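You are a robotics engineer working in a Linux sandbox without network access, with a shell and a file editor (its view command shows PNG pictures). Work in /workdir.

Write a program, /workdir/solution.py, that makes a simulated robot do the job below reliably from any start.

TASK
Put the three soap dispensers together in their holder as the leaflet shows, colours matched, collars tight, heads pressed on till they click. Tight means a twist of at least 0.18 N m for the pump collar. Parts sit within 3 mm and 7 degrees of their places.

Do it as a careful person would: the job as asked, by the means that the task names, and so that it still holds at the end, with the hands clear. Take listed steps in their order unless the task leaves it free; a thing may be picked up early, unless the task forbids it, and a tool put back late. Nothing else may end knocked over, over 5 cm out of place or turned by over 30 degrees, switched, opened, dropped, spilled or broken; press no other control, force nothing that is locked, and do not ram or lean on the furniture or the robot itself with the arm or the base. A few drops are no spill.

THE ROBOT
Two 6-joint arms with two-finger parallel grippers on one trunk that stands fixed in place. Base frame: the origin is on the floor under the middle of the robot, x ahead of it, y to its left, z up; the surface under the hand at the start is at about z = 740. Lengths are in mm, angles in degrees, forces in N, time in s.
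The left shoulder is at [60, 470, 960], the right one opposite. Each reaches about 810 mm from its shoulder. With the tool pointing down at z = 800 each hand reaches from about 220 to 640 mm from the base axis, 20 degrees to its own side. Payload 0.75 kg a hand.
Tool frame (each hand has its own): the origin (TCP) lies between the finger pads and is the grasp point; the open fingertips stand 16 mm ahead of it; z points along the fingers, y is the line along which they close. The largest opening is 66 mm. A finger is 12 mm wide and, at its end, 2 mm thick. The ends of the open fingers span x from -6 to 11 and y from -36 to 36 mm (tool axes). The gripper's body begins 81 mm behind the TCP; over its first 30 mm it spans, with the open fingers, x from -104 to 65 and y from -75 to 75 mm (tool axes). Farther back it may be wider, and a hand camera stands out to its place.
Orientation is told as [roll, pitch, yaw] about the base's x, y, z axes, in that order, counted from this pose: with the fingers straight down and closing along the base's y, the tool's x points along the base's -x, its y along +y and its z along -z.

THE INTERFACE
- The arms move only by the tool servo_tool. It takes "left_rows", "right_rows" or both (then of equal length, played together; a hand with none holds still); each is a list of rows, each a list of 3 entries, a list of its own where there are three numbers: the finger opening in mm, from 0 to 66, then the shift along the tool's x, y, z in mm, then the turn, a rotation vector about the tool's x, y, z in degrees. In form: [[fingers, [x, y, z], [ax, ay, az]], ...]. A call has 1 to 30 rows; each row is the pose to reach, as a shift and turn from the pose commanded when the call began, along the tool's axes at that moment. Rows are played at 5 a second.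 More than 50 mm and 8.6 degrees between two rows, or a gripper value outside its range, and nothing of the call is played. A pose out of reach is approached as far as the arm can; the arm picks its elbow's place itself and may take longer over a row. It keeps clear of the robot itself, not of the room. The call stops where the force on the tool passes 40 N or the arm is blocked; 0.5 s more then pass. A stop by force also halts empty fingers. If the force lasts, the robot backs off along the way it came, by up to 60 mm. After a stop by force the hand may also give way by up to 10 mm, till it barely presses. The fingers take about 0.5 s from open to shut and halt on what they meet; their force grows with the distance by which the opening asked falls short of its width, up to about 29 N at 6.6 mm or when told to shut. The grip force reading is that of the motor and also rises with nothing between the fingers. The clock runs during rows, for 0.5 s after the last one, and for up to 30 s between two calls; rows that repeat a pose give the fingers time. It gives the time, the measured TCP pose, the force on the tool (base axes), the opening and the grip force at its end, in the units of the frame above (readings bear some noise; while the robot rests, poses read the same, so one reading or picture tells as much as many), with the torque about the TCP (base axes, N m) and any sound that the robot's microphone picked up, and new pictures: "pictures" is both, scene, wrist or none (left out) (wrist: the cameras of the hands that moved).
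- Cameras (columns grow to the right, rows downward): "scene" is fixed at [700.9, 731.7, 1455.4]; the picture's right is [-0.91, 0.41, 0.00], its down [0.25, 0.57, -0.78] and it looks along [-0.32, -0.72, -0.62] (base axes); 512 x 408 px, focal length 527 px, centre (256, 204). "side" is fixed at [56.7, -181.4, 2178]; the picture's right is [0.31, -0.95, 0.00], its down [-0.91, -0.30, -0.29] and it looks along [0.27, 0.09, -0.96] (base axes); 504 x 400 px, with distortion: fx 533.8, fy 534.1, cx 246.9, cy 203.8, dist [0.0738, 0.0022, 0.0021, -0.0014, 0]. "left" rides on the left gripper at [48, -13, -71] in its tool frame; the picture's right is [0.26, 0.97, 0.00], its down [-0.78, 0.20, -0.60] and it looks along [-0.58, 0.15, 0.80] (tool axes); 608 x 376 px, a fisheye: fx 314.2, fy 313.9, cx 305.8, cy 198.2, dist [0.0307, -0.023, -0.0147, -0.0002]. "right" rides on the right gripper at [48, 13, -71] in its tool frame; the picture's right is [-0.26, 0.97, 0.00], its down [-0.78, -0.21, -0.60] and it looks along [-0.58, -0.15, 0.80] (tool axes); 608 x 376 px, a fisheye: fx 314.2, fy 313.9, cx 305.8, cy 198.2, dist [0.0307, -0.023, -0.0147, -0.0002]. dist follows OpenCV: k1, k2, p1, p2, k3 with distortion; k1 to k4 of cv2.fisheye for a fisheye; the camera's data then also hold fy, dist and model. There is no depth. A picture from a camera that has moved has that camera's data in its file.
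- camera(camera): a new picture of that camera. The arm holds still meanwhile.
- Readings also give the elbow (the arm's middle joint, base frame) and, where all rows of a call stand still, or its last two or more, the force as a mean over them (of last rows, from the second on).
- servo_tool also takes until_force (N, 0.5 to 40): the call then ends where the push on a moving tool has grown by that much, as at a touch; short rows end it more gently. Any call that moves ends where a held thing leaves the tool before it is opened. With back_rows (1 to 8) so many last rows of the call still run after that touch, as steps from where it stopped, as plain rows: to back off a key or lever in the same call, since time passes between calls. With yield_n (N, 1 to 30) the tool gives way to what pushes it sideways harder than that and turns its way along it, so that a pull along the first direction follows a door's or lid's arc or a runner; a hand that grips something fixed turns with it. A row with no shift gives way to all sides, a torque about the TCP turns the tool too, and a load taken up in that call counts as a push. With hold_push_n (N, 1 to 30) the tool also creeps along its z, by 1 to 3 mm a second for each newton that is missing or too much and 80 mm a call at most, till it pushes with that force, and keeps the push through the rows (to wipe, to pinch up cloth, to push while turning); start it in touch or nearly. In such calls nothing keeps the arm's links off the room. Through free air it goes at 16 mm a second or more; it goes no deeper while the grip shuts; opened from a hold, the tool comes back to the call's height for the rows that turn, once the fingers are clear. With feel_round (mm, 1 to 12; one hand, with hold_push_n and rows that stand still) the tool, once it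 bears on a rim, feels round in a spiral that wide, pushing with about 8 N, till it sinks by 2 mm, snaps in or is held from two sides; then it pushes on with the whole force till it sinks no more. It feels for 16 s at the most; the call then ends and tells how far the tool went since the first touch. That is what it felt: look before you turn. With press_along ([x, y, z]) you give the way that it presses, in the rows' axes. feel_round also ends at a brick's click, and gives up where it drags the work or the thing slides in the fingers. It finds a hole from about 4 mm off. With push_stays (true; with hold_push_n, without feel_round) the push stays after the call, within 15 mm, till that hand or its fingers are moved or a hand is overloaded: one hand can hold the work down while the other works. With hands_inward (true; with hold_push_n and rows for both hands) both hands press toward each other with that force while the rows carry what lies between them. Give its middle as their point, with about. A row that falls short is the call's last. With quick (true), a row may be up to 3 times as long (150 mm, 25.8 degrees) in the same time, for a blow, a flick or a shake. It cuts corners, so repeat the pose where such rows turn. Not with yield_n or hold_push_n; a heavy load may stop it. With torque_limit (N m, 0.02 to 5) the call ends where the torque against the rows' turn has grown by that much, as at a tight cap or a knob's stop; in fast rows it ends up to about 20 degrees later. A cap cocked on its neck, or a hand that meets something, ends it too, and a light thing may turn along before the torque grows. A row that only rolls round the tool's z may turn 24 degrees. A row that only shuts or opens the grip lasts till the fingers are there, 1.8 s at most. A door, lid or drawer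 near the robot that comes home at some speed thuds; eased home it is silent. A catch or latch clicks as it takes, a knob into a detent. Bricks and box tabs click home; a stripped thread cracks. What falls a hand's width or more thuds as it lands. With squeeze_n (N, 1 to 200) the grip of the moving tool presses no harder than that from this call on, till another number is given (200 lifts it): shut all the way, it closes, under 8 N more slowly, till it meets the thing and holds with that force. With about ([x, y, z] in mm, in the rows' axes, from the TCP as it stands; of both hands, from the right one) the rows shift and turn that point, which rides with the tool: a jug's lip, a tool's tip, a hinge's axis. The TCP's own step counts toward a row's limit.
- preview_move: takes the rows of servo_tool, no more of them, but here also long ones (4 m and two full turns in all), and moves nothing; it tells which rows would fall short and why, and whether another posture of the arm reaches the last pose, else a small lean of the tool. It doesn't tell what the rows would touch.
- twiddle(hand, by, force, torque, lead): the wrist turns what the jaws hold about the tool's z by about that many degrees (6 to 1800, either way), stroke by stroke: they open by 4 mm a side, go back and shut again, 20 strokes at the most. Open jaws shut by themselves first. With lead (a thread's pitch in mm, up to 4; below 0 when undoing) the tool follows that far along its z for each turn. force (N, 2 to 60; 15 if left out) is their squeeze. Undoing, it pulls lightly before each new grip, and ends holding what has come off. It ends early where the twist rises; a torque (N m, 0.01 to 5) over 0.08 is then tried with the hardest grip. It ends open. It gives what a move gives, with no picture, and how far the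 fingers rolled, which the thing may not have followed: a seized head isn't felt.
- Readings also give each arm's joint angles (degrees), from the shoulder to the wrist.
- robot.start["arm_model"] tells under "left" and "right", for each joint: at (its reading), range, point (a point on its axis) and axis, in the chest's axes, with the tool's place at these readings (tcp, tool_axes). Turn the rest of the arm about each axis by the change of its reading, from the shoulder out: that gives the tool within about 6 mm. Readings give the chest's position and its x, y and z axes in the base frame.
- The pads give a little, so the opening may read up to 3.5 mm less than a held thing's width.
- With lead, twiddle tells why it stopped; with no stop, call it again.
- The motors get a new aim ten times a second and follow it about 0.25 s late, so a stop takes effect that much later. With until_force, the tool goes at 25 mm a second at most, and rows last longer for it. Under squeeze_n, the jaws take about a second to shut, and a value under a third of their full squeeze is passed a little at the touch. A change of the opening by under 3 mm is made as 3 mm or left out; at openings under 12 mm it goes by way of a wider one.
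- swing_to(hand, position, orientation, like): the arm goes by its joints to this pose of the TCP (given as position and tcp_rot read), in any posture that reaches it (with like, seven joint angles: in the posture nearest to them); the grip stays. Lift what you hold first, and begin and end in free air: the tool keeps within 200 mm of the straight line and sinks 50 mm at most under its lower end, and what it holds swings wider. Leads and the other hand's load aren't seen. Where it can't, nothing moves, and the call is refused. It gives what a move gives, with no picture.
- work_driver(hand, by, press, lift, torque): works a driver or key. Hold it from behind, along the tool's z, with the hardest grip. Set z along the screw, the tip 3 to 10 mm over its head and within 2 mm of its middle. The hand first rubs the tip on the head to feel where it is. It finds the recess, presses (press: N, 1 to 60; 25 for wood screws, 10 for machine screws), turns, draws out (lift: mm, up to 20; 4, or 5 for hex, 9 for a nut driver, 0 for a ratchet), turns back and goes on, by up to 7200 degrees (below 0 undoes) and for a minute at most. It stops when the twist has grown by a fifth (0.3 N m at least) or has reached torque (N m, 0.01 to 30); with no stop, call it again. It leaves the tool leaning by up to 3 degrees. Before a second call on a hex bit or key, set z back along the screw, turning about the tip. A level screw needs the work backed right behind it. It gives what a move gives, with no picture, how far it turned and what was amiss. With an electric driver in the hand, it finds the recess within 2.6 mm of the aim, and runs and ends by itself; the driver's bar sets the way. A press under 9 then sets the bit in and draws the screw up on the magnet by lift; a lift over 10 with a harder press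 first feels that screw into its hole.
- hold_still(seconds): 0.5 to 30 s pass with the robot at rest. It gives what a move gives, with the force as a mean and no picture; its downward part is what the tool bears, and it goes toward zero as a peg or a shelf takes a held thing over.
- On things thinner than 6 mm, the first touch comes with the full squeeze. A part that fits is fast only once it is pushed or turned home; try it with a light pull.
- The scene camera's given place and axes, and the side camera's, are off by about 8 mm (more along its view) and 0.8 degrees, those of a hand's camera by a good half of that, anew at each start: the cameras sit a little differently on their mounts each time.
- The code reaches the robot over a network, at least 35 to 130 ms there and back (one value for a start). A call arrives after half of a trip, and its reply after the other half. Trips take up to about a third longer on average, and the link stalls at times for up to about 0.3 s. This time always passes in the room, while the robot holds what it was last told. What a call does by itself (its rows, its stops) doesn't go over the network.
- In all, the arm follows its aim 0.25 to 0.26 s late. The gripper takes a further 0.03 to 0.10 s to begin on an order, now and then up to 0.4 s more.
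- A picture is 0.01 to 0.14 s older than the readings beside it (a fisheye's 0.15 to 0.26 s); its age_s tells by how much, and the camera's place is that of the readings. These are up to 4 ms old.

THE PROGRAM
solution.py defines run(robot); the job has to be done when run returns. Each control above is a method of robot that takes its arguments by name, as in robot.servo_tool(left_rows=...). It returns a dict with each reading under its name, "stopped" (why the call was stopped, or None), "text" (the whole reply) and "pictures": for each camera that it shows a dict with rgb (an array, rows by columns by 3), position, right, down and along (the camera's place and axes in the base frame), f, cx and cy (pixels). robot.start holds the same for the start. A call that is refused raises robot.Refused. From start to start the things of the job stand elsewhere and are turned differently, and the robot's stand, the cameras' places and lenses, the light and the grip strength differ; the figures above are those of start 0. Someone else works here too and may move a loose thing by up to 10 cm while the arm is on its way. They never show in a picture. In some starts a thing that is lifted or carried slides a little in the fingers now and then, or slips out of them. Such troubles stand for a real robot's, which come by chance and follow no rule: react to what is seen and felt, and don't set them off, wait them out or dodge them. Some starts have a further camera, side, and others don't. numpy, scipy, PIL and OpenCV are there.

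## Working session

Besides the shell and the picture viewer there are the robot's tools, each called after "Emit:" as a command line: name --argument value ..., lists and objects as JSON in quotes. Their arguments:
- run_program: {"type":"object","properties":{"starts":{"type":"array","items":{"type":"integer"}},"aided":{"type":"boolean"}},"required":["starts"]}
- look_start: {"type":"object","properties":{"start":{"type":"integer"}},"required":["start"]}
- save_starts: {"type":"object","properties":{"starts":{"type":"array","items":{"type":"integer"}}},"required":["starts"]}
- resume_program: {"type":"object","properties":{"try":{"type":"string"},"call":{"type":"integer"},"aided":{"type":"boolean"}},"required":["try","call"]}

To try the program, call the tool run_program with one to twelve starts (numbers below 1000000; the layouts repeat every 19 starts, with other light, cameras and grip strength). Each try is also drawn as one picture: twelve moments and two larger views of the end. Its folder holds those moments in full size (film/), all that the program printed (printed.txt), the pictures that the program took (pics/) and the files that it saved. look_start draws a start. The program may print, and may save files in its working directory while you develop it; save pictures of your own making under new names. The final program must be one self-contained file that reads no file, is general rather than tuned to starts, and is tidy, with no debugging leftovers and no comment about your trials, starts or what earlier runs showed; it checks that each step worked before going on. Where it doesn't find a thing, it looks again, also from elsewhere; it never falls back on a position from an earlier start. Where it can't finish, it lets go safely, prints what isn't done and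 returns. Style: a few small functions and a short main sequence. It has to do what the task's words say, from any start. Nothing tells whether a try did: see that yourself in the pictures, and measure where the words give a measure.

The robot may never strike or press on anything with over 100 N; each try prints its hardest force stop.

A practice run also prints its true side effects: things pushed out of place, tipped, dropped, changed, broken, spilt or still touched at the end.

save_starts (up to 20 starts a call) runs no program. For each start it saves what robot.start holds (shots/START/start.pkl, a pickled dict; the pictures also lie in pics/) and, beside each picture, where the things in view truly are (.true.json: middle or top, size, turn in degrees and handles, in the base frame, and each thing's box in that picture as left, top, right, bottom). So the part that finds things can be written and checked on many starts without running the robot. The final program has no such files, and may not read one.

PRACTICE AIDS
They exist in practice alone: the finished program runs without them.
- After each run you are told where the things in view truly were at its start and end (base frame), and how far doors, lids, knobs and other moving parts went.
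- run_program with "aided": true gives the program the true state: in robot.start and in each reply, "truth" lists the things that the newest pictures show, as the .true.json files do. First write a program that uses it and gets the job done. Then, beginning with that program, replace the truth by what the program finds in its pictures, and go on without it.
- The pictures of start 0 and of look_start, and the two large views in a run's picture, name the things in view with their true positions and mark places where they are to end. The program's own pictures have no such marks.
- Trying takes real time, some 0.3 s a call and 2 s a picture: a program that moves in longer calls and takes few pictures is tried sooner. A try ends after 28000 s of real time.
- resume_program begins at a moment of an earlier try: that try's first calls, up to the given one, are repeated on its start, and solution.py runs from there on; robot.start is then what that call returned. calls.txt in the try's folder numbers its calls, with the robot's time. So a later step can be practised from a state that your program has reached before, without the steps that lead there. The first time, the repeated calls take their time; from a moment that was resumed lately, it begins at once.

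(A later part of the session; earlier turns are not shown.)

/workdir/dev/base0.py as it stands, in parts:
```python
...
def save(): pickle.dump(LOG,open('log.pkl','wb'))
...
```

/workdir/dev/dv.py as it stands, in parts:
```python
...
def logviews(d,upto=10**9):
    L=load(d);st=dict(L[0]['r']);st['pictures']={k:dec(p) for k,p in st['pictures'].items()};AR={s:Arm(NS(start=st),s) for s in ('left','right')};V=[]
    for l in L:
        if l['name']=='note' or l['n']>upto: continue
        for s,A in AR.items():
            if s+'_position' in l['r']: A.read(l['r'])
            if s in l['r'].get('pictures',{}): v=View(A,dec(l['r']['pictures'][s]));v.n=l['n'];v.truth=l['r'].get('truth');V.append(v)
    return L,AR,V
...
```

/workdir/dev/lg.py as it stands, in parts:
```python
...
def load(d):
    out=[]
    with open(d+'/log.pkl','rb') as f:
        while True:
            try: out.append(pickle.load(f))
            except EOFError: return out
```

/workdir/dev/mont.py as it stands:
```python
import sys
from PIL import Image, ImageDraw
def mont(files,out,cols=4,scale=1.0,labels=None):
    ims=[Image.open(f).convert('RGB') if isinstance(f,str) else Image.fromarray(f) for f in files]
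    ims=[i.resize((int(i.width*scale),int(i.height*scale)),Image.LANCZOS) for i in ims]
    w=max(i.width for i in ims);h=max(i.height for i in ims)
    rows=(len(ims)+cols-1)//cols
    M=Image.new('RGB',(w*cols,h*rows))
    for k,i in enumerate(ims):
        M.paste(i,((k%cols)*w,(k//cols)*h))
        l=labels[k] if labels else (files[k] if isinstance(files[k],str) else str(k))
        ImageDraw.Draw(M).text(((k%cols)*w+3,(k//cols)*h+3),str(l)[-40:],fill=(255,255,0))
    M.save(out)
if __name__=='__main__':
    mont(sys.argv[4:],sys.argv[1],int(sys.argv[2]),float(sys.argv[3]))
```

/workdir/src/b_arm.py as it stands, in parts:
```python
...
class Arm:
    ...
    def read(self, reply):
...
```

```bash
cd /workdir && cat src/i_plan.py src/j_skill.py dev/x_main.py dev/rec.py dev/mk.sh dev/o.sh
```

```text
# ---------------------------------------------------------------- planning

HOVER = shift(z=-45)
UPRIGHT_REACH = 545.0  # from a shoulder, with the tool pointing straight down


def opening_for(width):
    return min(width + (13 if width == 44 else 20), OPEN)


def strain(arm, poses, lift):
    """How awkward it is for an arm to take tool poses and rise from them; infinite out of its reach."""
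    joints = arm.solve(np.array([poses, raised(poses, lift)]))
    cost = (joints[..., 5] / 110) ** 2 + (joints[..., 3] / 50) ** 2 + np.maximum(45 - joints[..., 2], 0) / 12
    return np.where(in_range(joints), cost, np.inf).max(0)


def clearance(tool, width, things):
    """How far a hand stays from the things, and its palm from the table."""
    hand = hand_at(tool, width)
    floor = place(tool, PALM.points)[:, 2].min() - TABLE_Z
    return min([floor] + [piece.gap(things, 12) for piece in hand])


def options(part, goals, arms):
    """Arm, grip, width and goal for each way within reach to take a part to a goal, the cheapest first."""
    holds = GRIPS[part.shape]
    poses, lift, found = np.array([grip[0] for grip in holds]), DEPTHS[part.shape] + 20, []
    for arm in arms:
        tools = np.concatenate([[part.pose], goals])[:, None] @ poses
        strains = strain(arm, tools, lift)
        costs = 0.6 * strains[0] + strains[1:] + [grip[2] for grip in holds]
        found += [(costs[goal, grip], arm, *holds[grip][:2], goals[goal]) for goal, grip in np.argwhere(costs < 99)]
    return sorted(found, key=lambda option: option[0])


def planner(bench, part):
    """A function that picks the best of the options, counting how well the hand keeps clear, or None."""
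    @functools.cache
    def crowding(tool, width):
        tool = np.frombuffer(tool).reshape(4, 4)
        gap = min(clearance(pose, opening_for(width), bench.things(part)) for pose in (tool, tool @ HOVER))
        return np.inf if gap < 1.5 else 12 / gap - 1

    def plan(start, goals):
        best, least = None, np.inf
        for cost, arm, grip, width, goal in options(part.at(start), goals, bench.arms):
            for pose in (goal, start):
                if cost < least:
                    cost += crowding((pose @ grip).round(4).tobytes(), width)
            if cost < least:
                best, least = (arm, grip, width, goal), cost - 0.3
        return best

    return plan


def aloft(arm, pose, level):
    """The pose raised to a level, and drawn toward the shoulder as far as the reach requires."""
    pose = raised(pose, level - pose[2, 3])
    inward = unit(arm.shoulder[:2] - pose[:2, 3])
    poses = np.array([shift(*inward * way) @ pose for way in range(0, 120, 10)])
    return poses[in_range(arm.solve(poses), 3).argmax()]


def travel(bench, arm, goal):
    """Go up, across and down to a pose, no higher than it takes to pass over everything."""
    things, start = bench.things(arm.load), arm.pose
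    for level in max(start[2, 3], goal[2, 3]) + np.arange(0, 200, 15):
        way = [aloft(arm, start, level), aloft(arm, goal, level)]
        if level > TABLE_Z + 235 or all(
                piece.gap(things, 12) >= 12 for tool in arm.forward(arm.line(*way, 130))
                for piece in hand_at(tool, arm.width) + arm.carried(tool)):
            break
    arm.move(*way, goal)


def free_spots(bench, part, keep_out):
    """Places on the table with room for a part and the fingers, the nearest to the holder first."""
    room = 62 if part.shape in (BOTTLE, HEAD) else 45
    spots = CELLS[::4, ::4][ndimage.distance_transform_edt(bench.bare)[::4, ::4] * CELL > room]
    for thing in bench.things(part) + keep_out:
        spots = spots[thing.shape.distance(place(inv(thing.pose), spots)) > room - 12]
    ways = norm(spots - bench.holder.middle, axis=1) + norm(spots - part.middle, axis=1)
    return spots[np.argsort(ways)]


def alike(part, pose):
    """The poses that are as good as this one, by the part's symmetry."""
    return pose @ turn("z", np.arange(0, 360, PERIODS[part.shape]))


def plan_stopover(bench, part, holder, keep_out=()):
    """A plan to set a part down on the table where it is out of the way and can go on to its seat."""
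    plan = planner(bench, part)
    for spot in free_spots(bench, part, list(keep_out)):
        if min(norm((spot - arm.shoulder)[:2]) for arm in bench.arms) > UPRIGHT_REACH + 40:
            continue
        goals = [goal for goal in shift(*spot[:2]) @ upright(part.shape)
                 if options(part, alike(part, goal), bench.arms) and plan(goal, alike(part, holder @ part.seat))]
        found = goals and plan(part.pose, np.concatenate([alike(part, goal) for goal in goals]))
        if found:
            return found
    raise Trouble(f"there is no way to move the {part.name}")


def work_costs(bench, poses):
    """For poses of the holder, how much trouble it is to bring all parts to their seats and screw the collars on."""
    total = 0
    for part in bench.parts:
        goals, costs = poses @ part.seat, [np.full(len(poses), 30.0 if part.shape in (INSERT, PLATE) else 4.0)]
        spans = [norm(goals[:, :2, 3] - arm.shoulder[:2], axis=1) for arm in bench.arms]
        for arm, span in zip(bench.arms, spans):
            if part.shape is PLATE:
                for grip in (grip for grip, _, _ in GRIPS[PLATE] if grip[1, 2] > (0.4 if grip[2, 0] < 0 else 0.55)):
                    detour = 4 * np.isinf(strain(arm, alike(part, part.pose) @ grip, 35)).all()
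                    costs.append(strain(arm, goals @ grip, 35) / 2 + lean(grip) / 30 + detour)
            elif norm(part.pose[:2, 3] - arm.shoulder[:2]) < 700:
                costs.append(np.where(span < 660, (np.maximum(span - 520, 0) / 100) ** 2, np.inf))
        total = total + np.min(costs, axis=0)
        if part.shape is COLLAR:
            total[np.min(spans, axis=0) > UPRIGHT_REACH] = np.inf
    return total


def sliding(start, goals, share):
    """The holder's poses on straight slides to the goals, at these shares of the way."""
    spin = wrap(heading(goals[..., :3, 0]) - heading(start[:3, 0]))
    poses = turn("z", heading(start[:3, 0]) + spin[..., None] * share)
    poses[..., :3, 3] = start[:3, 3] + share[:, None] * (goals - start)[..., None, :3, 3]
    return poses


def plan_slide(bench):
    """Where to slide the holder so that the arms can work on it, and the parts that are in the way."""
    start = bench.holder.pose
    goals = np.concatenate([[start]] + [shift(x, y) @ spun(shift(z=TABLE_Z), 10)
                                        for x in range(280, 480, 15) for y in range(-260, 260, 20)])
    moves = twist(inv(start) @ goals)
    costs = np.mean([work_costs(bench, shift(10, miss) @ goals) for miss in (-10, 10)], axis=0)
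    costs += 2.5 + norm(moves[:, :2], axis=1) / 100 + abs(moves[:, 5]) / 50
    costs[0] = work_costs(bench, goals[:1])[0]
    loose = [part for part in bench.parts if part.pose[2, 3] < TABLE_Z + 2 or part.shape not in (INSERT, PLATE)]
    fixed = np.concatenate([CELLS[ndimage.binary_dilation(bench.bare) & ~bench.bare][::2]]
                           + [place(thing.pose, thing.shape.points[::2]) for thing in bench.fixtures[:2]])
    best, least = None, np.inf
    for k in np.argsort(costs):
        if costs[k] >= least:
            break
        path = sliding(start, goals[k], np.linspace(0, 1, 16))
        gaps = holder_gaps(path, fixed).min(1)
        if (gaps[1:] < np.minimum(14, gaps[0] + np.arange(15) * (k > 0))).any():
            continue
        gaps = holder_gaps(path, np.array([part.middle for part in loose]))
        near = gaps.min(0) < np.minimum([min(part.shape.radius, 36) + 14 for part in loose], gaps[0] - 1)
        if costs[k] + 1.5 * near.sum() < least:
            best, least = (goals[k], list(itertools.compress(loose, near))), costs[k] + 1.5 * near.sum()
    if best is None:
        raise Trouble("the holder cannot be brought within reach")
    return best


def holder_gaps(poses, points):
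    """Level distances from the holder at each pose to each point."""
    local = (points - poses[:, None, :3, 3]) @ poses[:, :3, :2]
    return norm(np.maximum(abs(local) - [125, 50], 0), axis=-1)


# ---------------------------------------------------------------- handling

ENTRIES = {BOTTLE: 24, INSERT: 40, COLLAR: 15, HEAD: 11, PLATE: 12}  # how far over its seat a part meets the rim
BEARERS = {INSERT: BOTTLE, COLLAR: INSERT, HEAD: COLLAR}


def recheck(bench, thing, view):
    """Correct a thing's pose from a close picture."""
    pose, share = locate(thing, [view], bench.things(thing))
    say("recheck", thing.name, twist(inv(thing.pose) @ pose), share)
    if share < 0.55:
        raise Trouble(f"the {thing.name} is not where it was")
    if thing is bench.holder:
        bench.move_holder(pose)
    thing.pose = pose


def check_grip(arm, view):
    """See how the part really sits between the fingers."""
    part = arm.load
    part.pose, share = fit(*arm.carried(view.tool), [view], [], view.tool @ PAD, (4, 1, 4, 2, 6, 4),
                           (20, 14, 10, 6, 4, 2.5, 2.5))
    say("grip", twist(inv(view.tool @ PAD) @ part.pose @ arm.grip @ PAD), share)
    if share < 0.4:
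        raise Trouble(f"the {part.name} is not seen in the fingers")
    arm.grip = inv(part.pose) @ view.tool


def grasp(bench, thing, arm, grip, width):
    bench.make_way(arm)
    arm.opening = opening_for(width)
    travel(bench, arm, thing.pose @ grip @ HOVER)
    recheck(bench, thing, arm.look())
    arm.move(thing.pose @ grip @ HOVER, thing.pose @ grip, speed=80)
    arm.nudge(thing.pose @ grip, 1.2)
    arm.fingers(0)
    say("grasp", thing.name, arm.side, lean(grip), twist(inv(thing.pose @ grip) @ arm.pose), arm.width)
    if abs(arm.width - width) > 5:
        raise Trouble(f"the fingers missed the {thing.name}")
    arm.load, arm.grip = thing, grip


def release(arm):
    arm.fingers(arm.width + 14)
    arm.load = None
    arm.move(arm.pose @ HOVER, speed=100)


def lower(arm, goal, entry):
    """Ease the held part into its place."""
    arm.move(raised(goal, entry + 3), speed=60)
    arm.nudge(raised(goal, entry + 3), 0.5)
    say("entry", (arm.pose - goal)[:3, 3], twist(inv(goal) @ arm.pose)[3:])
    for height in np.arange(entry - 1, -4, -3):
        arm.move(raised(goal, height), speed=30, free=False)
        say("  down", height, (arm.pose - goal)[:3, 3], arm.force, arm.sounds)
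        if arm.pose[2, 3] - goal[2, 3] > height + 4:
            break


def carry(bench, part, arm, grip, width, goal, seat):
    grasp(bench, part, arm, grip, width)
    arm.move(raised(arm.pose, DEPTHS[part.shape] + 15 if part.shape in (INSERT, PLATE) else 15), speed=80)
    travel(bench, arm, raised(goal @ grip, DEPTHS[part.shape] + 20 if seat else 15))
    view = arm.look()
    check_grip(arm, view)
    if seat:
        bearer = bench.part(BEARERS[part.shape], part.bay) if part.shape in BEARERS else bench.holder
        goal = inv(bench.holder.pose) @ goal
        recheck(bench, bearer, view)
        goal = bench.holder.pose @ goal
        if bearer is not bench.holder:
            goal[:2, 3] = bearer.pose[:2, 3]
    arm.move(raised(goal @ arm.grip, DEPTHS[part.shape] + 8 if seat else 10), speed=80)
    lower(arm, goal @ arm.grip, ENTRIES[part.shape] if seat else 0)
    part.pose, part.placed = arm.pose @ inv(arm.grip), seat


def slide_holder(bench, goal):
    """Take the holder by a partition and slide it toward the goal, as far as the arm gets."""
    holder, share = bench.holder, np.linspace(0, 1, 21)
    path, tries = sliding(holder.pose, goal, share), []
    for arm, (grip, width, cost) in itertools.product(bench.arms, GRIPS[HOLDER]):
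        strains = strain(arm, path @ grip, 45)
        steps = sum(1 for _ in itertools.takewhile(
            lambda k: strains[k] < 99 and clearance(path[k] @ grip, width, bench.things(holder)) > 8, range(21)))
        tries.append((cost + strains[:steps].max(initial=0) - steps / 2, steps, arm, grip, width))
    _, steps, arm, grip, width = min(tries, key=lambda item: item[0])
    grasp(bench, holder, arm, grip, width)
    target, extra = path[steps - 1] @ grip, np.zeros(6)
    target[2, 3] = arm.pose[2, 3]
    joints = arm.line(arm.pose, target, 60)
    arm.play([step + arm.give(step, 6 * UP) for step in joints])
    for _ in range(4):
        say("slid", steps, twist(inv(target) @ arm.pose), arm.force, arm.width)
        extra += joints[-1] - arm.joints
        arm.play(np.linspace(arm.aim, joints[-1] + extra + arm.give(joints[-1], 6 * UP), 6))
    arm.play(np.linspace(arm.aim, arm.joints, 4))
    bench.move_holder(flat_mean(np.array([arm.pose @ inv(grip)])))
    release(arm)
    travel(bench, arm, aloft(arm, arm.pose @ shift(40), TABLE_Z + 170))
    recheck(bench, holder, arm.look())


def tell(bench,part):
    T=[t for t in REC.truth if part.name.split(' (')[0] in t['name']];H=[t for t in REC.truth if 'holder' in t['name']]
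    if T and H:
        t=min(T,key=lambda t:norm(t['centre']-part.middle));h=shift(*H[0]['centre'][:2],740)@turn('z',H[0]['yaw'])
        say('TRUE',t['name'],place(inv(h),t['centre']),t['foot_top_z'],wrap(t['yaw']-H[0]['yaw']),t['tilt'])
def run(robot):
    robot=Recorder(robot);bench=Bench(robot)
    survey(bench);calibrate(bench);find_parts(bench);map_table(bench)
    for _ in range(4):
        goal,way=plan_slide(bench);say('slide',twist(bench.holder.pose),twist(goal),[p.name for p in way],len(bench.fixtures))
        if np.allclose(goal,bench.holder.pose): break
        for p in way:
            pl=plan_stopover(bench,p,goal,[bench.holder.at(x) for x in sliding(bench.holder.pose,goal,np.linspace(0,1,10))])
            carry(bench,p,*pl,False);release(pl[0]);p.pose=pl[3];recheck(bench,p,pl[0].look())
        slide_holder(bench,goal)
    for p in bench.parts:
      try:
        pl=planner(bench,p)(p.pose,alike(p,bench.holder.pose@p.seat));arm=pl[0]
        carry(bench,p,*pl,True)
        if p.shape is HEAD:
            q=arm.joints
            for f in (5,10,15,20,25,30):
                arm.play([q+arm.give(q,-f*UP)]*2);say('press',f,arm.pose[:3,3],arm.force,arm.sounds,REC.last['text'][-150:] if f==30 else '')
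                if arm.sounds: arm.sounds=[];break
        release(arm);v=arm.look();tell(bench,p)
        if p.shape is COLLAR:
            arm=min(bench.arms,key=lambda a:norm(a.shoulder-p.middle));bench.make_way(arm)
            T=shift(*p.pose[:3,3])@shift(z=9.5)@turn('z',heading(p.middle-arm.shoulder))@DOWN@shift(-1,0,-10);arm.opening=50
            travel(bench,arm,T@HOVER);arm.move(T,speed=60);arm.nudge(T,.7)
            for k in range(2):
                r=arm.read(robot.twiddle(hand=arm.side,by=720,force=15,torque=.25,lead=3));say(r['text'][:330],twist(inv(T)@arm.pose));robot.camera(camera=arm.side);tell(bench,p)
            arm.rest();release(arm)
        p.pose=bench.holder.pose@p.seat
      except Trouble as e:
        say('TROUBLE',e);release(arm)
import pickle as _pickle
class Recorder:
    def __init__(s,robot):
        s._r=robot; s.start=robot.start; s.Refused=robot.Refused; s._f=open('log.pkl','wb'); s.n=0; s.truth=[]; s._dump('start',{},robot.start); global REC; REC=s
    def _dump(s,name,kw,r):
        _pickle.dump(dict(n=s.n,name=name,kw=kw,r={k:(v if k!='pictures' else {c:{a:(b if a!='rgb' else cv2.imencode('.png',b)[1]) for a,b in p.items()} for c,p in v.items()}) for k,v in r.items()}),s._f); s._f.flush()
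        s.truth=r.get('truth') or s.truth
        s.clock=r.get('clock',getattr(s,'__dict__').get('clock',0))
    def note(s,**kw): _pickle.dump(dict(n=s.n,name='note',**kw),s._f); s._f.flush()
    def __getattr__(s,name):
        def call(**kw):
            s.n+=1; r=getattr(s._r,name)(**kw); s._dump(name,kw,r); s.last=r; return r
        return call
def say(*a):
    with open('out.txt','a') as f, np.printoptions(precision=1,suppress=True,linewidth=200): print(f'[{REC.n} {REC.clock:.0f}]',*[round(x,2) if isinstance(x,float) else x for x in a],file=f)
#!/bin/bash
cd /workdir; cat src/*.py > solution.py; [ -n "$1" ] && cat dev/rec.py "$@" >> solution.py; python -m py_compile solution.py
#!/bin/bash
# compact view of out.txt
sed -E 's/([0-9]\.[0-9])[0-9]+( |\])/\1\2/g; s/ +/ /g; s/\[ /[/g; s/ \]/]/g; s/ \[\]//' /workdir/runs/$1/out.txt
```

```bash
cd /workdir && cat dev/dv.py dev/lg.py && ls runs runs/008_start7 && dev/o.sh 008_start7 | awk -F'[][ ]' '$2>=254' | grep -v '  down' | cut -c1-260 | head -70
```

```text
import sys,pickle,glob,types,os; sys.path.insert(0,'/workdir/dev')
from mont import mont
from lg import load
for f in sorted(glob.glob('/workdir/src/*.py')): exec(compile(open(f).read(),f,'exec'))
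NS=types.SimpleNamespace
CAL={(0,'left'):([0.5,-0.2,0,-2.4,-0.4,-1.7],[-4.3,-4.7,4.9,-0.1,0.4,0.3]),(0,'right'):([-0.9,-0.1,0.3,0.5,1.5,-2.7],[-2.2,1.1,0.7,-0.1,0.2,0.1]),
(2,'left'):([-0.2,0,-0.2,0.1,0.2,-4.1],[-1.4,2.7,1,-0.2,-0.3,-0.3]),(2,'right'):([-0.3,0,-0.1,1,0.4,-0.7],[1.5,-0.6,8.2,0.4,0.6,0.3]),
(9,'left'):([0.6,-0.4,-0.1,-1.5,1.2,-3.6],[-0.8,-2.6,-3.1,-0.3,-0.1,-0.1]),(9,'right'):([-0.4,-0.1,-0.2,3.1,-0.8,-2.8],[-2.6,3.3,5,-0.1,0.1,0.1])}
def mkarm(s,side):
    A=Arm(NS(start=pickle.load(open(f'/workdir/shots/{s}/start.pkl','rb'))),side)
    if (s,side) in CAL: A.offsets=np.array(CAL[s,side][0]);A.eye=A.nominal_eye@from_twist(CAL[s,side][1])
    return A
def dec(p): return p if p['rgb'].ndim==3 else dict(p,rgb=cv2.imdecode(p['rgb'],1))
def mkview(A,r): A.read(r);return View(A,dec(r['pictures'][A.side]))
def logviews(d,upto=10**9):
    L=load(d);st=dict(L[0]['r']);st['pictures']={k:dec(p) for k,p in st['pictures'].items()};AR={s:Arm(NS(start=st),s) for s in ('left','right')};V=[]
    for l in L:
        if l['name']=='note' or l['n']>upto: continue
        for s,A in AR.items():
            if s+'_position' in l['r']: A.read(l['r'])
            if s in l['r'].get('pictures',{}): v=View(A,dec(l['r']['pictures'][s]));v.n=l['n'];v.truth=l['r'].get('truth');V.append(v)
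    return L,AR,V
def draw(v,pts,scale=2,col=(0,255,0),img=None,gamma=.7):
    im=(255*(np.clip(cv2.resize(v.rgb,None,fx=scale,fy=scale,interpolation=cv2.INTER_CUBIC),0,255)/255)**gamma).astype(np.uint8) if img is None else img
    for u in (v.pixels(pts)+.5)*scale-.5:
        x,y=np.round(u).astype(int)
        if 0<=y<im.shape[0] and 0<=x<im.shape[1]: im[y:y+1+(scale>2),x:x+1+(scale>2)]=col
    return im
def crop(v,pts,size=400,pad=15,**k):
    u=v.pixels(pts);c=(u.min(0)+u.max(0))/2;h=(u.max(0)-u.min(0)).max()/2+pad;sc=min(size/(2*h),5)
    im=draw(v,pts,sc,**k);return cv2.getRectSubPix(im,(size,size),tuple(np.round(c*sc)+.5))
def fitdims(make,D,sig,obs,nposes,psig,reaches=(8,5,3,3)):
    """obs: (view,colour,posefn(x)->pose,pose index,others,variant)"""
    D0=np.array(D,float);x=np.r_[D0,np.zeros(6*nposes)];n=len(D0)
    def model(x,vis):
        sh={k:make(x[:n],k) for k in {o[5] for o in obs}};out=[]
        for v,c,pf,i,oth,k in obs:
            P=pf(x[n+6*i:n+6*i+6]);p,nn=v.outline(sh[k],P,oth if vis else []);out.append((unit(place(inv(v.pose)@P,p)),nn))
        return out
    for reach in reaches:
        E=[]
        for (p,nn),o in zip(model(x,1),obs):
            m=o[0].edges(o[1],p,nn,reach);ok=~np.isnan(m);E.append((unit(p+nn*m[:,None]/314)[ok],nn[ok]))
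        def res(x):
            r=[]
            for (p,nn),(e,en) in zip(model(x,0),E):
                j=(norm(e[:,None]-p,axis=2)+(en@nn.T<.7)).argmin(1);r.append((e*nn[j]).sum(1)*314)
            return np.concatenate(r)
        for _ in range(2):
            r=res(x);w=1/np.sqrt(1+(r/(reach/4))**2);J=np.array([(res(x+.02*e)-r)/.02 for e in np.eye(len(x))]).T;w*=abs(J).max(1)<25;J*=w[:,None]
            Pm=np.diag(4/np.r_[np.broadcast_to(sig,n),np.tile(psig,nposes)]**2);x=x-np.linalg.solve(J.T@J+Pm,J.T@(r*w)+Pm@(x-np.r_[D0,np.zeros(6*nposes)]))
    print(x[:n],'res',np.median(abs(r)).round(2),len(r));print(x[n:].reshape(-1,6))
    return x,model(x,1)
import pickle, numpy as np
np.set_printoptions(linewidth=220,suppress=True,precision=2)
def load(d):
    out=[]
    with open(d+'/log.pkl','rb') as f:
        while True:
            try: out.append(pickle.load(f))
            except EOFError: return out
runs:
002_start0
003_start0
003_start2
003_start9
004_start2
005_start2
006_start2
007_start0
007_start1
007_start13
007_start3
008_start7

runs/008_start7:
calls.txt
film
film.png
log.pkl
out.txt
pics
printed.txt
solution.py
[254 400] TRUE pump insert [78.7 14.4 81.] [770.0, 872.0] -113.0 0
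[256 405] recheck collar (orange) [-0.6 -0.0 0.0 -0. -0.0 0.4] 1.0
[258 408] grasp collar (orange) right 10.0 [-2.3 1.0 0.0 -0.3 -0.3 0.0] 32.6
[261 414] grip [-0.2 0.0 -0.2 0.3 -0.7 -0.4] 0.85
[261 414] recheck pump insert (orange) [-0.0 1.5 0.0 0. 0. 0.0] 0.35
[261 414] TROUBLE the pump insert (orange) is not where it was
[265 423] recheck collar (green) [-0.8 0.5 0.0 0. -0. -1.0] 1.0
[273 431] grasp collar (green) right 0.0 [0.8 -1.3 2.0 0.0 0.1 0.5] 32.6
[276 437] grip [-0.4 0.1 -2.7 0.1 -0.1 -0.2] 0.8
[276 437] recheck pump insert (green) [-0.1 -0.4 0.0 0. -0. -0.2] 0.2
[276 437] TROUBLE the pump insert (green) is not where it was
[280 447] recheck collar (blue) [-1.5 0.0 -0.3 0. 0.0 0.3] 1.0
[287 454] grasp collar (blue) right 0.0 [0.9 -0.3 0.4 0.1 -0.0 -0.0] 32.6
[290 461] grip [-1.5 0.0 -0.4 -0.2 -0.8 -0.] 0.74
[290 461] recheck pump insert (blue) [-0.0 0.9 0.0 0. -0. -0.6] 0.55
[298 468] entry [0.2 0.4 18.3] [-0.0 -0.2 0.0]
[299 469] down 14 [1.4 2.1 17.3] [-1.3 -0.5 1.8]
[300 470] down 11 [2.2 2.4 16.0] [1.3 2.4 9.]
[303 475] TRUE pump collar [77.7 14.3 109.] [836.0, 862.0] -113.0 14
[306 566] clock: 566.1
left_mean force: [-2.05, -1.17, -1.2]
left_joint angles: [-4.3, -20.0, 0.0, 121.6, -2.5, 82.4, 22.9]
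[307 566] TRUE pump collar [80. 12.6 105.] [836.0, 853.0] -35.0 0
[308 623] clock: 622.6
left_mean force: [-2.05, -0.85, -1.3]
left_joint angles: [-4.3, -20.0, 0.0, 121.6, -2.5, 82.4, 22.9]
[309 623] TRUE pump collar [79.8 13.6 105.] [836.0, 853.0] -76.0 0
[314 635] recheck pump head (orange) [0.6 1.8 0.2 0. 0.0 -0.6] 0.96
[316 638] grasp pump head (orange) right 10.0 [-0.6 0.5 0.6 -0.0 0.1 0.3] 22.7
[320 651] grip [-0.5 0.1 -0.6 -0.7 1.9 -0.5] 0.93
[320 651] recheck collar (orange) [1.8 -4.3 -0.0 -0. -0. -0.2] 0.17
[320 651] TROUBLE the collar (orange) is not where it was
[324 661] recheck pump head (green) [-1.8 -0.7 0.2 0. 0.0 0.0] 0.8
[327 665] grasp pump head (green) right 0.0 [-0.3 1.7 0.2 -0.1 0.2 0.0] 22.4
[330 672] grip [1.9 0.2 -1.4 0.3 -0.9 -4.9] 0.9
[330 672] recheck collar (green) [-0.2 0.0 0.0 0. 0. 0.0] 0.15
[330 672] TROUBLE the collar (green) is not where it was
[334 681] recheck pump head (blue) [-0.9 0.3 -0.1 -0.0 -0.0 -0.3] 0.94
[341 688] grasp pump head (blue) right 10.0 [-0.1 1.3 1.6 -0.3 0.2 0.0] 22.7
[344 695] grip [0.0 0.1 -1.7 -0.1 1.7 -1.6] 0.89
[344 695] recheck collar (blue) [1.7 -1.3 -0.0 0.0 -0. -1.1] 0.49
[344 695] TROUBLE the collar (blue) is not where it was
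[349 709] recheck name plate (orange) [0.7 1.0 -0.1 0.0 0. 0.2] 0.88
[357 717] grasp name plate (orange) left 20.0 [-2.0 -2.4 -5.4 0.5 -0.8 0.3] 42.9
[361 731] grip [3.2 -0.0 2.8 0.0 -3.7 0.3] 0.45
[361 731] recheck holder [0.8 -1.7 -0.3 0.0 -0.1 -0.7] 0.65
[369 737] entry [-0.1 -1.0 15.6] [-0.3 0.0 -0.1]
[370 738] down 11 [0.7 -2.4 15.4] [-3.2 5.1 5.8]
[373 742] TRUE orange name plate [-84.6 -79.2 3.] [740.0, 746.0] -175.0 90
[376 754] recheck name plate (green) [-2.5 0.3 0.0 -0. -0.0 0.5] 0.61
[379 758] grasp name plate (green) left 25.0 [-1.7 -0.9 -1.4 0.2 -0.5 0.0] 42.9
[383 771] grip [0.7 0.1 2.4 -0.2 -2.1 -0.7] 0.88
[383 771] recheck holder [-0.0 0.2 -0.9 0.1 -0.1 -0.0] 0.9
[391 778] entry [-0.8 -0.1 13.3] [-0.1 0.2 0.1]
[392 779] down 11 [0.2 -1.4 13.8] [-2.4 6.8 0.8]
[393 780] down 8 [0.9 -2.3 12.6] [-1. 2.3 3.]
[396 784] TRUE orange name plate [-84.6 -79.2 3.] [740.0, 746.0] -175.0 90
[399 796] recheck name plate (blue) [-3.2 -0.3 -0.0 -0.0 -0. 0.7] 0.5
[399 796] TROUBLE the name plate (blue) is not where it was
```

```bash
cd /workdir && cat > /tmp/a.py <<'E'
exec(open('/workdir/dev/dv.py').read())
L,AR,V=logviews('runs/008_start7')
for l in L:
    if l['n'] in (306,308) and l['name']!='note': print(l['r']['text'][-700:]); print(list(l['r'].keys()), l['r']['stopped'])
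ims=[np.clip(v.rgb,0,255).astype(np.uint8) for v in V if v.n in (261,276,290,303,307,309,344,361)]
print([v.n for v in V if v.n in (261,276,290,303,307,309,344,361)])
import inspect;print(inspect.getsource(mont))
from PIL import Image
Image.fromarray(np.vstack([np.hstack(ims[k:k+2]) for k in range(0,8,2)])).save('v/a.png')
E
python /tmp/a.py
```

```text
rce: [-1.8, -1.4, -1.5]
left_mean force: [-2.05, -1.17, -1.22]
left_torque: [-0.02, -0.02, 0.08]
left_gripper_width: 63.0
left_grasp_force: 0.1
left_joint angles: [-4.3, -20.0, 0.0, 121.6, -2.5, 82.4, 22.9]
left_elbow: [13.2, 466.1, 1261.9]
right_position: [316.6, -116.6, 846.6]
right_tcp_rot: [-2.2, -1.1, -97.7]
right_wrist_force: [1.6, 2.3, 0.3]
right_mean force: [1.94, 2.83, 0.52]
right_torque: [-0.05, 0.02, 0.12]
right_gripper_width: 65.9
right_grasp_force: 0.2
right_joint angles: [53.4, 26.6, 0.0, 94.7, 1.6, 60.8, 150.2]
right_elbow: [171.7, -319.8, 1202.0]
chest position: [-0.1, 0.3, 960.0]
chest axes: [[1.0, 0.0, 0.0], [0.0, 1.0, 0.0], [0.0, 0.0, 1.0]]
fingers rolled: 242.0
strokes: 6
['stopped', 'text', 'clock', 'left_position', 'left_tcp_rot', 'left_wrist_force', 'left_mean force', 'left_torque', 'left_gripper_width', 'left_grasp_force', 'left_joint angles', 'left_elbow', 'right_position', 'right_tcp_rot', 'right_wrist_force', 'right_mean force', 'right_torque', 'right_gripper_width', 'right_grasp_force', 'right_joint angles', 'right_elbow', 'chest position', 'chest axes', 'fingers rolled', 'strokes', 'truth', 'pictures'] None
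2]
left_torque: [0.02, 0.02, 0.04]
left_gripper_width: 63.0
left_grasp_force: 0.0
left_joint angles: [-4.3, -20.0, 0.0, 121.6, -2.5, 82.4, 22.9]
left_elbow: [13.2, 466.1, 1261.9]
right_position: [316.9, -122.0, 833.5]
right_tcp_rot: [-1.7, 3.0, -23.5]
right_wrist_force: [-1.2, -1.9, 1.2]
right_mean force: [-0.97, -1.1, -0.17]
right_torque: [0.05, -0.01, 0.01]
right_gripper_width: 65.9
right_grasp_force: 0.0
right_joint angles: [52.4, 27.4, 0.0, 96.2, 2.9, 58.9, 74.3]
right_elbow: [176.1, -319.0, 1198.9]
chest position: [-0.1, 0.3, 960.0]
chest axes: [[1.0, 0.0, 0.0], [0.0, 1.0, 0.0], [0.0, 0.0, 1.0]]
fingers rolled: 36.0
strokes: 2
stopped: the twist at the wrist rose to the torque asked for
['stopped', 'text', 'clock', 'left_position', 'left_tcp_rot', 'left_wrist_force', 'left_mean force', 'left_torque', 'left_gripper_width', 'left_grasp_force', 'left_joint angles', 'left_elbow', 'right_position', 'right_tcp_rot', 'right_wrist_force', 'right_mean force', 'right_torque', 'right_gripper_width', 'right_grasp_force', 'right_joint angles', 'right_elbow', 'chest position', 'chest axes', 'fingers rolled', 'strokes', 'truth', 'pictures'] the twist at the wrist rose to the torque asked for
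[261, 276, 290, 303, 307, 309, 344, 361]
def mont(files,out,cols=4,scale=1.0,labels=None):
    ims=[Image.open(f).convert('RGB') if isinstance(f,str) else Image.fromarray(f) for f in files]
    ims=[i.resize((int(i.width*scale),int(i.height*scale)),Image.LANCZOS) for i in ims]
    w=max(i.width for i in ims);h=max(i.height for i in ims)
    rows=(len(ims)+cols-1)//cols
    M=Image.new('RGB',(w*cols,h*rows))
    for k,i in enumerate(ims):
        M.paste(i,((k%cols)*w,(k//cols)*h))
        l=labels[k] if labels else (files[k] if isinstance(files[k],str) else str(k))
        ImageDraw.Draw(M).text(((k%cols)*w+3,(k//cols)*h+3),str(l)[-40:],fill=(255,255,0))
    M.save(out)
```

View /workdir/v/a.png

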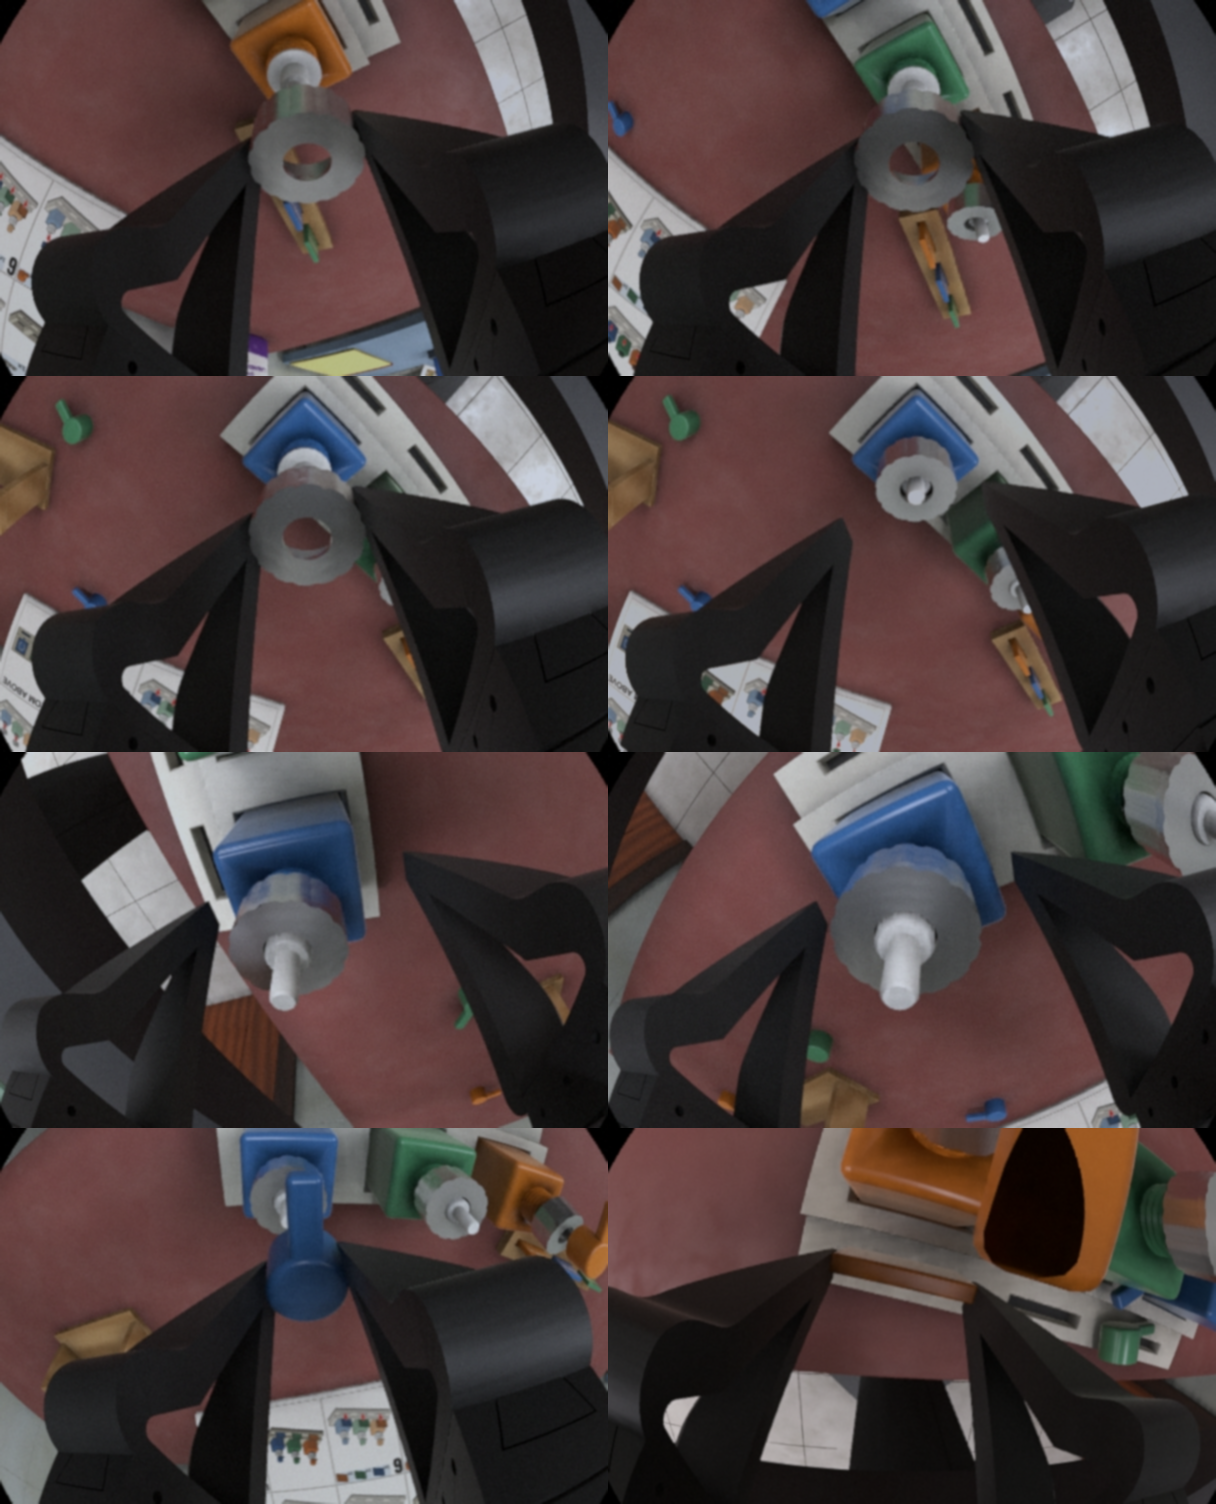

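```bash
cd /workdir && cat > /tmp/a.py <<'E'
import sys; sys.path.insert(0,'dev')
from lg import load
L=load('runs/008_start7')
for l in L:
    if l['name']!='note' and l['n'] in (280,303,307,309,344,361,383):
        for t in l['r'].get('truth',[]):
            if 'collar' in t['name'] or (l['n'] in (344,) and ('head' in t['name'] or 'bottle' in t['name'])): print(l['n'],{k:v for k,v in t.items() if k not in('box','boxes')})
E
python /tmp/a.py | cut -c1-250; tail -5 runs/008_start7/printed.txt; sed -n 300,310p runs/008_start7/calls.txt | cut -c1-250
```

```text
280 {'name': 'pump collar', 'centre': [322.0, -36.0, 846.0], 'size': [33.0, 33.0, 17.0], 'yaw': -10.0, 'tilt': 0, 'foot_top_z': [837.0, 854.0]}
280 {'name': 'pump collar', 'centre': [277.0, -464.0, 748.0], 'size': [33.0, 33.0, 17.0], 'yaw': 99.0, 'tilt': 0, 'foot_top_z': [740.0, 757.0]}
280 {'name': 'pump collar', 'centre': [337.0, 43.0, 849.0], 'size': [33.0, 33.0, 17.0], 'yaw': 144.0, 'tilt': 15, 'foot_top_z': [835.0, 863.0]}
303 {'name': 'pump collar', 'centre': [322.0, -36.0, 846.0], 'size': [33.0, 33.0, 17.0], 'yaw': -10.0, 'tilt': 0, 'foot_top_z': [837.0, 854.0]}
303 {'name': 'pump collar', 'centre': [311.0, -114.0, 849.0], 'size': [33.0, 33.0, 17.0], 'yaw': 148.0, 'tilt': 14, 'foot_top_z': [836.0, 862.0]}
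303 {'name': 'pump collar', 'centre': [337.0, 43.0, 849.0], 'size': [33.0, 33.0, 17.0], 'yaw': 144.0, 'tilt': 14, 'foot_top_z': [835.0, 862.0]}
307 {'name': 'pump collar', 'centre': [322.0, -36.0, 846.0], 'size': [33.0, 33.0, 17.0], 'yaw': -10.0, 'tilt': 0, 'foot_top_z': [837.0, 854.0]}
307 {'name': 'pump collar', 'centre': [309.0, -116.0, 845.0], 'size': [33.0, 33.0, 17.0], 'yaw': -134.0, 'tilt': 0, 'foot_top_z': [836.0, 853.0]}
307 {'name': 'pump collar', 'centre': [337.0, 43.0, 849.0], 'size': [33.0, 33.0, 17.0], 'yaw': 144.0, 'tilt': 14, 'foot_top_z': [835.0, 862.0]}
309 {'name': 'pump collar', 'centre': [322.0, -36.0, 846.0], 'size': [33.0, 33.0, 17.0], 'yaw': -10.0, 'tilt': 0, 'foot_top_z': [837.0, 854.0]}
309 {'name': 'pump collar', 'centre': [310.0, -116.0, 845.0], 'size': [33.0, 33.0, 17.0], 'yaw': -175.0, 'tilt': 0, 'foot_top_z': [836.0, 853.0]}
309 {'name': 'pump collar', 'centre': [337.0, 43.0, 849.0], 'size': [33.0, 33.0, 17.0], 'yaw': 144.0, 'tilt': 14, 'foot_top_z': [835.0, 862.0]}
344 {'name': 'orange bottle', 'centre': [336.0, 42.0, 795.0], 'size': [50.0, 50.0, 90.0], 'yaw': -10.0, 'tilt': 0, 'foot_top_z': [750.0, 840.0]}
344 {'name': 'green bottle', 'centre': [322.0, -36.0, 795.0], 'size': [50.0, 50.0, 90.0], 'yaw': 171.0, 'tilt': 0, 'foot_top_z': [750.0, 840.0]}
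344 {'name': 'blue bottle', 'centre': [310.0, -116.0, 795.0], 'size': [50.0, 50.0, 90.0], 'yaw': -11.0, 'tilt': 0, 'foot_top_z': [750.0, 840.0]}
344 {'name': 'pump collar', 'centre': [322.0, -36.0, 846.0], 'size': [33.0, 33.0, 17.0], 'yaw': -10.0, 'tilt': 0, 'foot_top_z': [837.0, 854.0]}
344 {'name': 'orange pump head', 'centre': [323.0, 43.0, 880.0], 'size': [24.0, 46.0, 19.0], 'yaw': -98.0, 'tilt': 4, 'foot_top_z': [869.0, 891.0]}
344 {'name': 'pump collar', 'centre': [310.0, -116.0, 845.0], 'size': [33.0, 33.0, 17.0], 'yaw': -175.0, 'tilt': 0, 'foot_top_z': [836.0, 853.0]}
344 {'name': 'green pump head', 'centre': [263.0, -85.0, 772.0], 'size': [24.0, 46.0, 19.0], 'yaw': 121.0, 'tilt': 95, 'foot_top_z': [755.0, 789.0]}
344 {'name': 'pump collar', 'centre': [337.0, 43.0, 849.0], 'size': [33.0, 33.0, 17.0], 'yaw': 144.0, 'tilt': 14, 'foot_top_z': [835.0, 862.0]}
344 {'name': 'blue pump head', 'centre': [300.0, -110.0, 905.0], 'size': [24.0, 46.0, 19.0], 'yaw': -98.0, 'tilt': 1, 'foot_top_z': [895.0, 915.0]}
361 {'name': 'pump collar', 'centre': [322.0, -36.0, 846.0], 'size': [33.0, 33.0, 17.0], 'yaw': -10.0, 'tilt': 0, 'foot_top_z': [837.0, 854.0]}
361 {'name': 'pump collar', 'centre': [310.0, -116.0, 845.0], 'size': [33.0, 33.0, 17.0], 'yaw': -175.0, 'tilt': 0, 'foot_top_z': [836.0, 853.0]}
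361 {'name': 'pump collar', 'centre': [337.0, 43.0, 849.0], 'size': [33.0, 33.0, 17.0], 'yaw': 144.0, 'tilt': 14, 'foot_top_z': [835.0, 862.0]}
383 {'name': 'pump collar', 'centre': [322.0, -36.0, 846.0], 'size': [33.0, 33.0, 17.0], 'yaw': -10.0, 'tilt': 0, 'foot_top_z': [837.0, 854.0]}
383 {'name': 'pump collar', 'centre': [310.0, -116.0, 845.0], 'size': [33.0, 33.0, 17.0], 'yaw': -175.0, 'tilt': 0, 'foot_top_z': [836.0, 853.0]}
383 {'name': 'pump collar', 'centre': [337.0, 43.0, 849.0], 'size': [33.0, 33.0, 17.0], 'yaw': 144.0, 'tilt': 14, 'foot_top_z': [835.0, 862.0]}
    legs = [self.line(start, goal, speed)[1:] for start, goal in zip((self.pose,) + goals, goals)]
            ~~~~~~~~~^^^^^^^^^^^^^^^^^^^^
  File "solution.py", line 200, in line
    raise Trouble(f"out of the {self.side} arm's reach")
<run_path>.Trouble: out of the left arm's reach
300 470.0 s servo_tool
301 472.8 s servo_tool
302 474.3 s servo_tool
303 475.1 s servo_tool
304 476.5 s servo_tool
305 478.5 s servo_tool
306 566.1 s twiddle
307 566.2 s camera
308 622.6 s twiddle
309 622.7 s camera
310 623.9 s servo_tool
```

```bash
cd /workdir && cat > dev/replay.py <<'E'
"""python dev/replay.py RUN : re-run a try's own solution.py on its logged replies; pickles per-call arm state"""
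import sys,os,pickle,types,numpy as np,cv2
sys.path.insert(0,'/workdir/dev')
from lg import load
d='/workdir/runs/'+sys.argv[1];L=[l for l in load(d) if l['name']!='note'];os.makedirs('/tmp/rp',exist_ok=True);os.chdir('/tmp/rp')
def dec(r): return dict(r,pictures={k:dict(p,rgb=cv2.imdecode(p['rgb'],1)) for k,p in r.get('pictures',{}).items()})
G={};exec(compile(open(d+'/solution.py').read(),'sol','exec'),G);S={};B=[]
bi=G['Bench'].__init__
def init(s,r): bi(s,r);B.append(s)
G['Bench'].__init__=init
class R:
    start=dec(L[0]['r']);Refused=ValueError;n=0
    def __getattr__(s,name):
        def call(**kw):
            b=B[0];S[s.n]=dict(arms={a.side:{k:v for k,v in a.__dict__.items() if k not in('robot','load')} for a in b.arms},holder=b.holder.pose,parts=[(p.pose,p.placed) for p in b.parts],bare=getattr(b,'bare',None),fix=[(f.pose,f.shape.points) for f in b.fixtures])
            s.n+=1;return dec(L[s.n]['r'])
        return call
try: G['run'](R())
except Exception as e: print('end',repr(e),len(S))
pickle.dump(S,open(d+'/states.pkl','wb'))
E
time python dev/replay.py 008_start7
cat > /tmp/a.py <<'E'
import pickle,numpy as np
np.set_printoptions(linewidth=220,suppress=True,precision=2)
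S=pickle.load(open('runs/008_start7/states.pkl','rb'))
for rng,side in ((range(290,301),'right'),(range(362,371),'left'),(range(384,394),'left')):
  for n in rng:
    a,b=S[n-1]['arms'][side],S[n]['arms'][side]
    ca,cb=a['aim']+a['trim'],b['aim']+b['trim']
    print(n,(cb-ca)[:5],(b['motors']-a['motors'])[:5],(cb-b['motors']-b['offsets'])[:5])
E
python /tmp/a.py
```

```text
end Trouble("out of the left arm's reach") 400
290 [0. 0. 0. 0. 0.] [-0.01 -0.01  0.02 -0.   -0.01] [ 0.27 -0.82 -0.7   0.02 -0.52]
291 [-0.31  1.22  1.38 -0.44 -1.09] [-0.03  1.03  0.71 -0.31 -1.52] [-0.01 -0.63 -0.04 -0.11 -0.09]
292 [-0.24  2.9   2.69  0.3  -5.7 ] [-0.    2.86  2.49  0.12 -5.25] [-0.24 -0.59  0.17  0.06 -0.54]
293 [-0.18  0.02 -0.17  0.    0.  ] [-0.02  0.14  0.15 -0.02 -0.59] [-0.41 -0.72 -0.16  0.09  0.05]
294 [-0.04 -0.55  0.23  0.    0.  ] [-0.02 -0.04  0.29  0.02 -0.05] [-0.43 -1.22 -0.22  0.07  0.1 ]
295 [-0.03 -0.31 -0.32  0.    0.  ] [-0.    0.05 -0.06 -0.1   0.12] [-0.45 -1.59 -0.48  0.17 -0.01]
296 [ 0.02 -0.3  -0.37  0.    0.  ] [-0.02 -0.14 -0.01  0.2  -0.17] [-0.42 -1.74 -0.84 -0.03  0.15]
297 [-0.06 -0.22 -0.02  0.    0.  ] [-0.02 -0.04 -0.04  0.02  0.28] [-0.46 -1.92 -0.82 -0.04 -0.13]
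298 [-0.04 -0.02 -0.36  0.    0.  ] [-0.03 -0.18 -0.15 -0.04 -0.07] [-0.47 -1.76 -1.04 -0.01 -0.05]
299 [ 0.21  1.62  0.66 -0.08 -0.62] [ 0.02  0.2  -0.13 -0.04 -0.48] [-0.28 -0.35 -0.25 -0.05 -0.2 ]
300 [-0.01  0.42  0.79 -0.01 -0.47] [-0.05  0.07  0.17 -0.03 -0.54] [-0.24  0.    0.37 -0.03 -0.13]
362 [-2.55  1.    2.77  7.95 -3.31] [-2.13  0.51  2.85  6.4  -3.03] [ 0.04 -0.06 -0.08  0.99 -0.16]
363 [ 0.35  0.82 -0.85  0.31 -0.41] [-0.03  0.99  0.19  1.45 -0.85] [ 0.42 -0.23 -1.12 -0.15  0.28]
364 [ 0.4   0.15 -0.38  0.    0.  ] [ 0.34  0.58 -1.22 -0.53  0.65] [ 0.48 -0.66 -0.27  0.38 -0.37]
365 [-0.4  -0.55  1.16  0.    0.  ] [-0.11 -0.06  0.39  0.66 -0.61] [ 0.2  -1.15  0.5  -0.28  0.25]
366 [-0.23 -0.69  0.47  0.    0.  ] [-0.04 -0.24  0.48 -0.02  0.23] [ 0.01 -1.6   0.48 -0.26  0.02]
367 [-0.14  0.1  -0.09  0.    0.  ] [-0.01 -0.16  0.33  0.1  -0.18] [-0.12 -1.34  0.07 -0.36  0.2 ]
368 [-0.06  0.37 -0.6   0.    0.  ] [-0.03  0.05 -0.16 -0.36  0.22] [-0.15 -1.02 -0.38 -0.   -0.03]
369 [-0.    0.4  -0.48  0.    0.  ] [ 0.01  0.11 -0.29 -0.11 -0.24] [-0.16 -0.73 -0.56  0.11  0.22]
370 [ 0.18  0.73 -0.24  0.37 -0.47] [-0.01  0.2  -0.26  0.3  -0.03] [ 0.03 -0.2  -0.54  0.18 -0.22]
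384 [-1.46  1.07  1.54  4.24 -1.93] [-0.75  0.62  1.74  3.1  -1.94] [-0.37 -0.74  0.83  1.13 -0.63]
385 [-0.03  0.59 -0.03  0.46 -0.42] [-0.06  0.7   0.31  0.56 -0.88] [-0.34 -0.84  0.49  1.04 -0.17]
386 [ 0.12  0.04 -0.38  0.    0.  ] [-0.04  0.27  0.04  0.64  0.13] [-0.19 -1.07  0.07  0.4  -0.31]
387 [-0.15 -0.01 -0.59  0.    0.  ] [-0.02  0.01 -0.21  0.33 -0.24] [-0.31 -1.09 -0.31  0.07 -0.07]
388 [-0.09 -0.44  0.56  0.    0.  ] [-0.12  0.06  0.02  0.03 -0.1 ] [-0.27 -1.59  0.22  0.04  0.03]
389 [ 0.05 -0.56  0.49  0.    0.  ] [-0.08 -0.07  0.51  0.18 -0.16] [-0.15 -2.07  0.2  -0.14  0.19]
390 [ 0.19 -0.23 -0.38  0.    0.  ] [ 0.02 -0.09  0.03 -0.03  0.14] [ 0.02 -2.21 -0.21 -0.11  0.06]
391 [ 0.11 -0.01 -0.63  0.    0.  ] [ 0.01  0.03 -0.31 -0.25  0.02] [ 0.13 -2.25 -0.53  0.13  0.03]
392 [ 0.37  1.28  0.08 -0.11 -0.4 ] [ 0.13 -0.02 -0.09 -0.01 -0.35] [ 0.36 -0.96 -0.37  0.03 -0.02]
393 [ 0.    0.71  0.02  0.17 -0.23] [ 0.07  0.18 -0.04  0.2  -0.39] [ 0.3  -0.43 -0.3   0.01  0.14]
real	0m14.344s
user	0m15.150s
sys	0m0.189s
```

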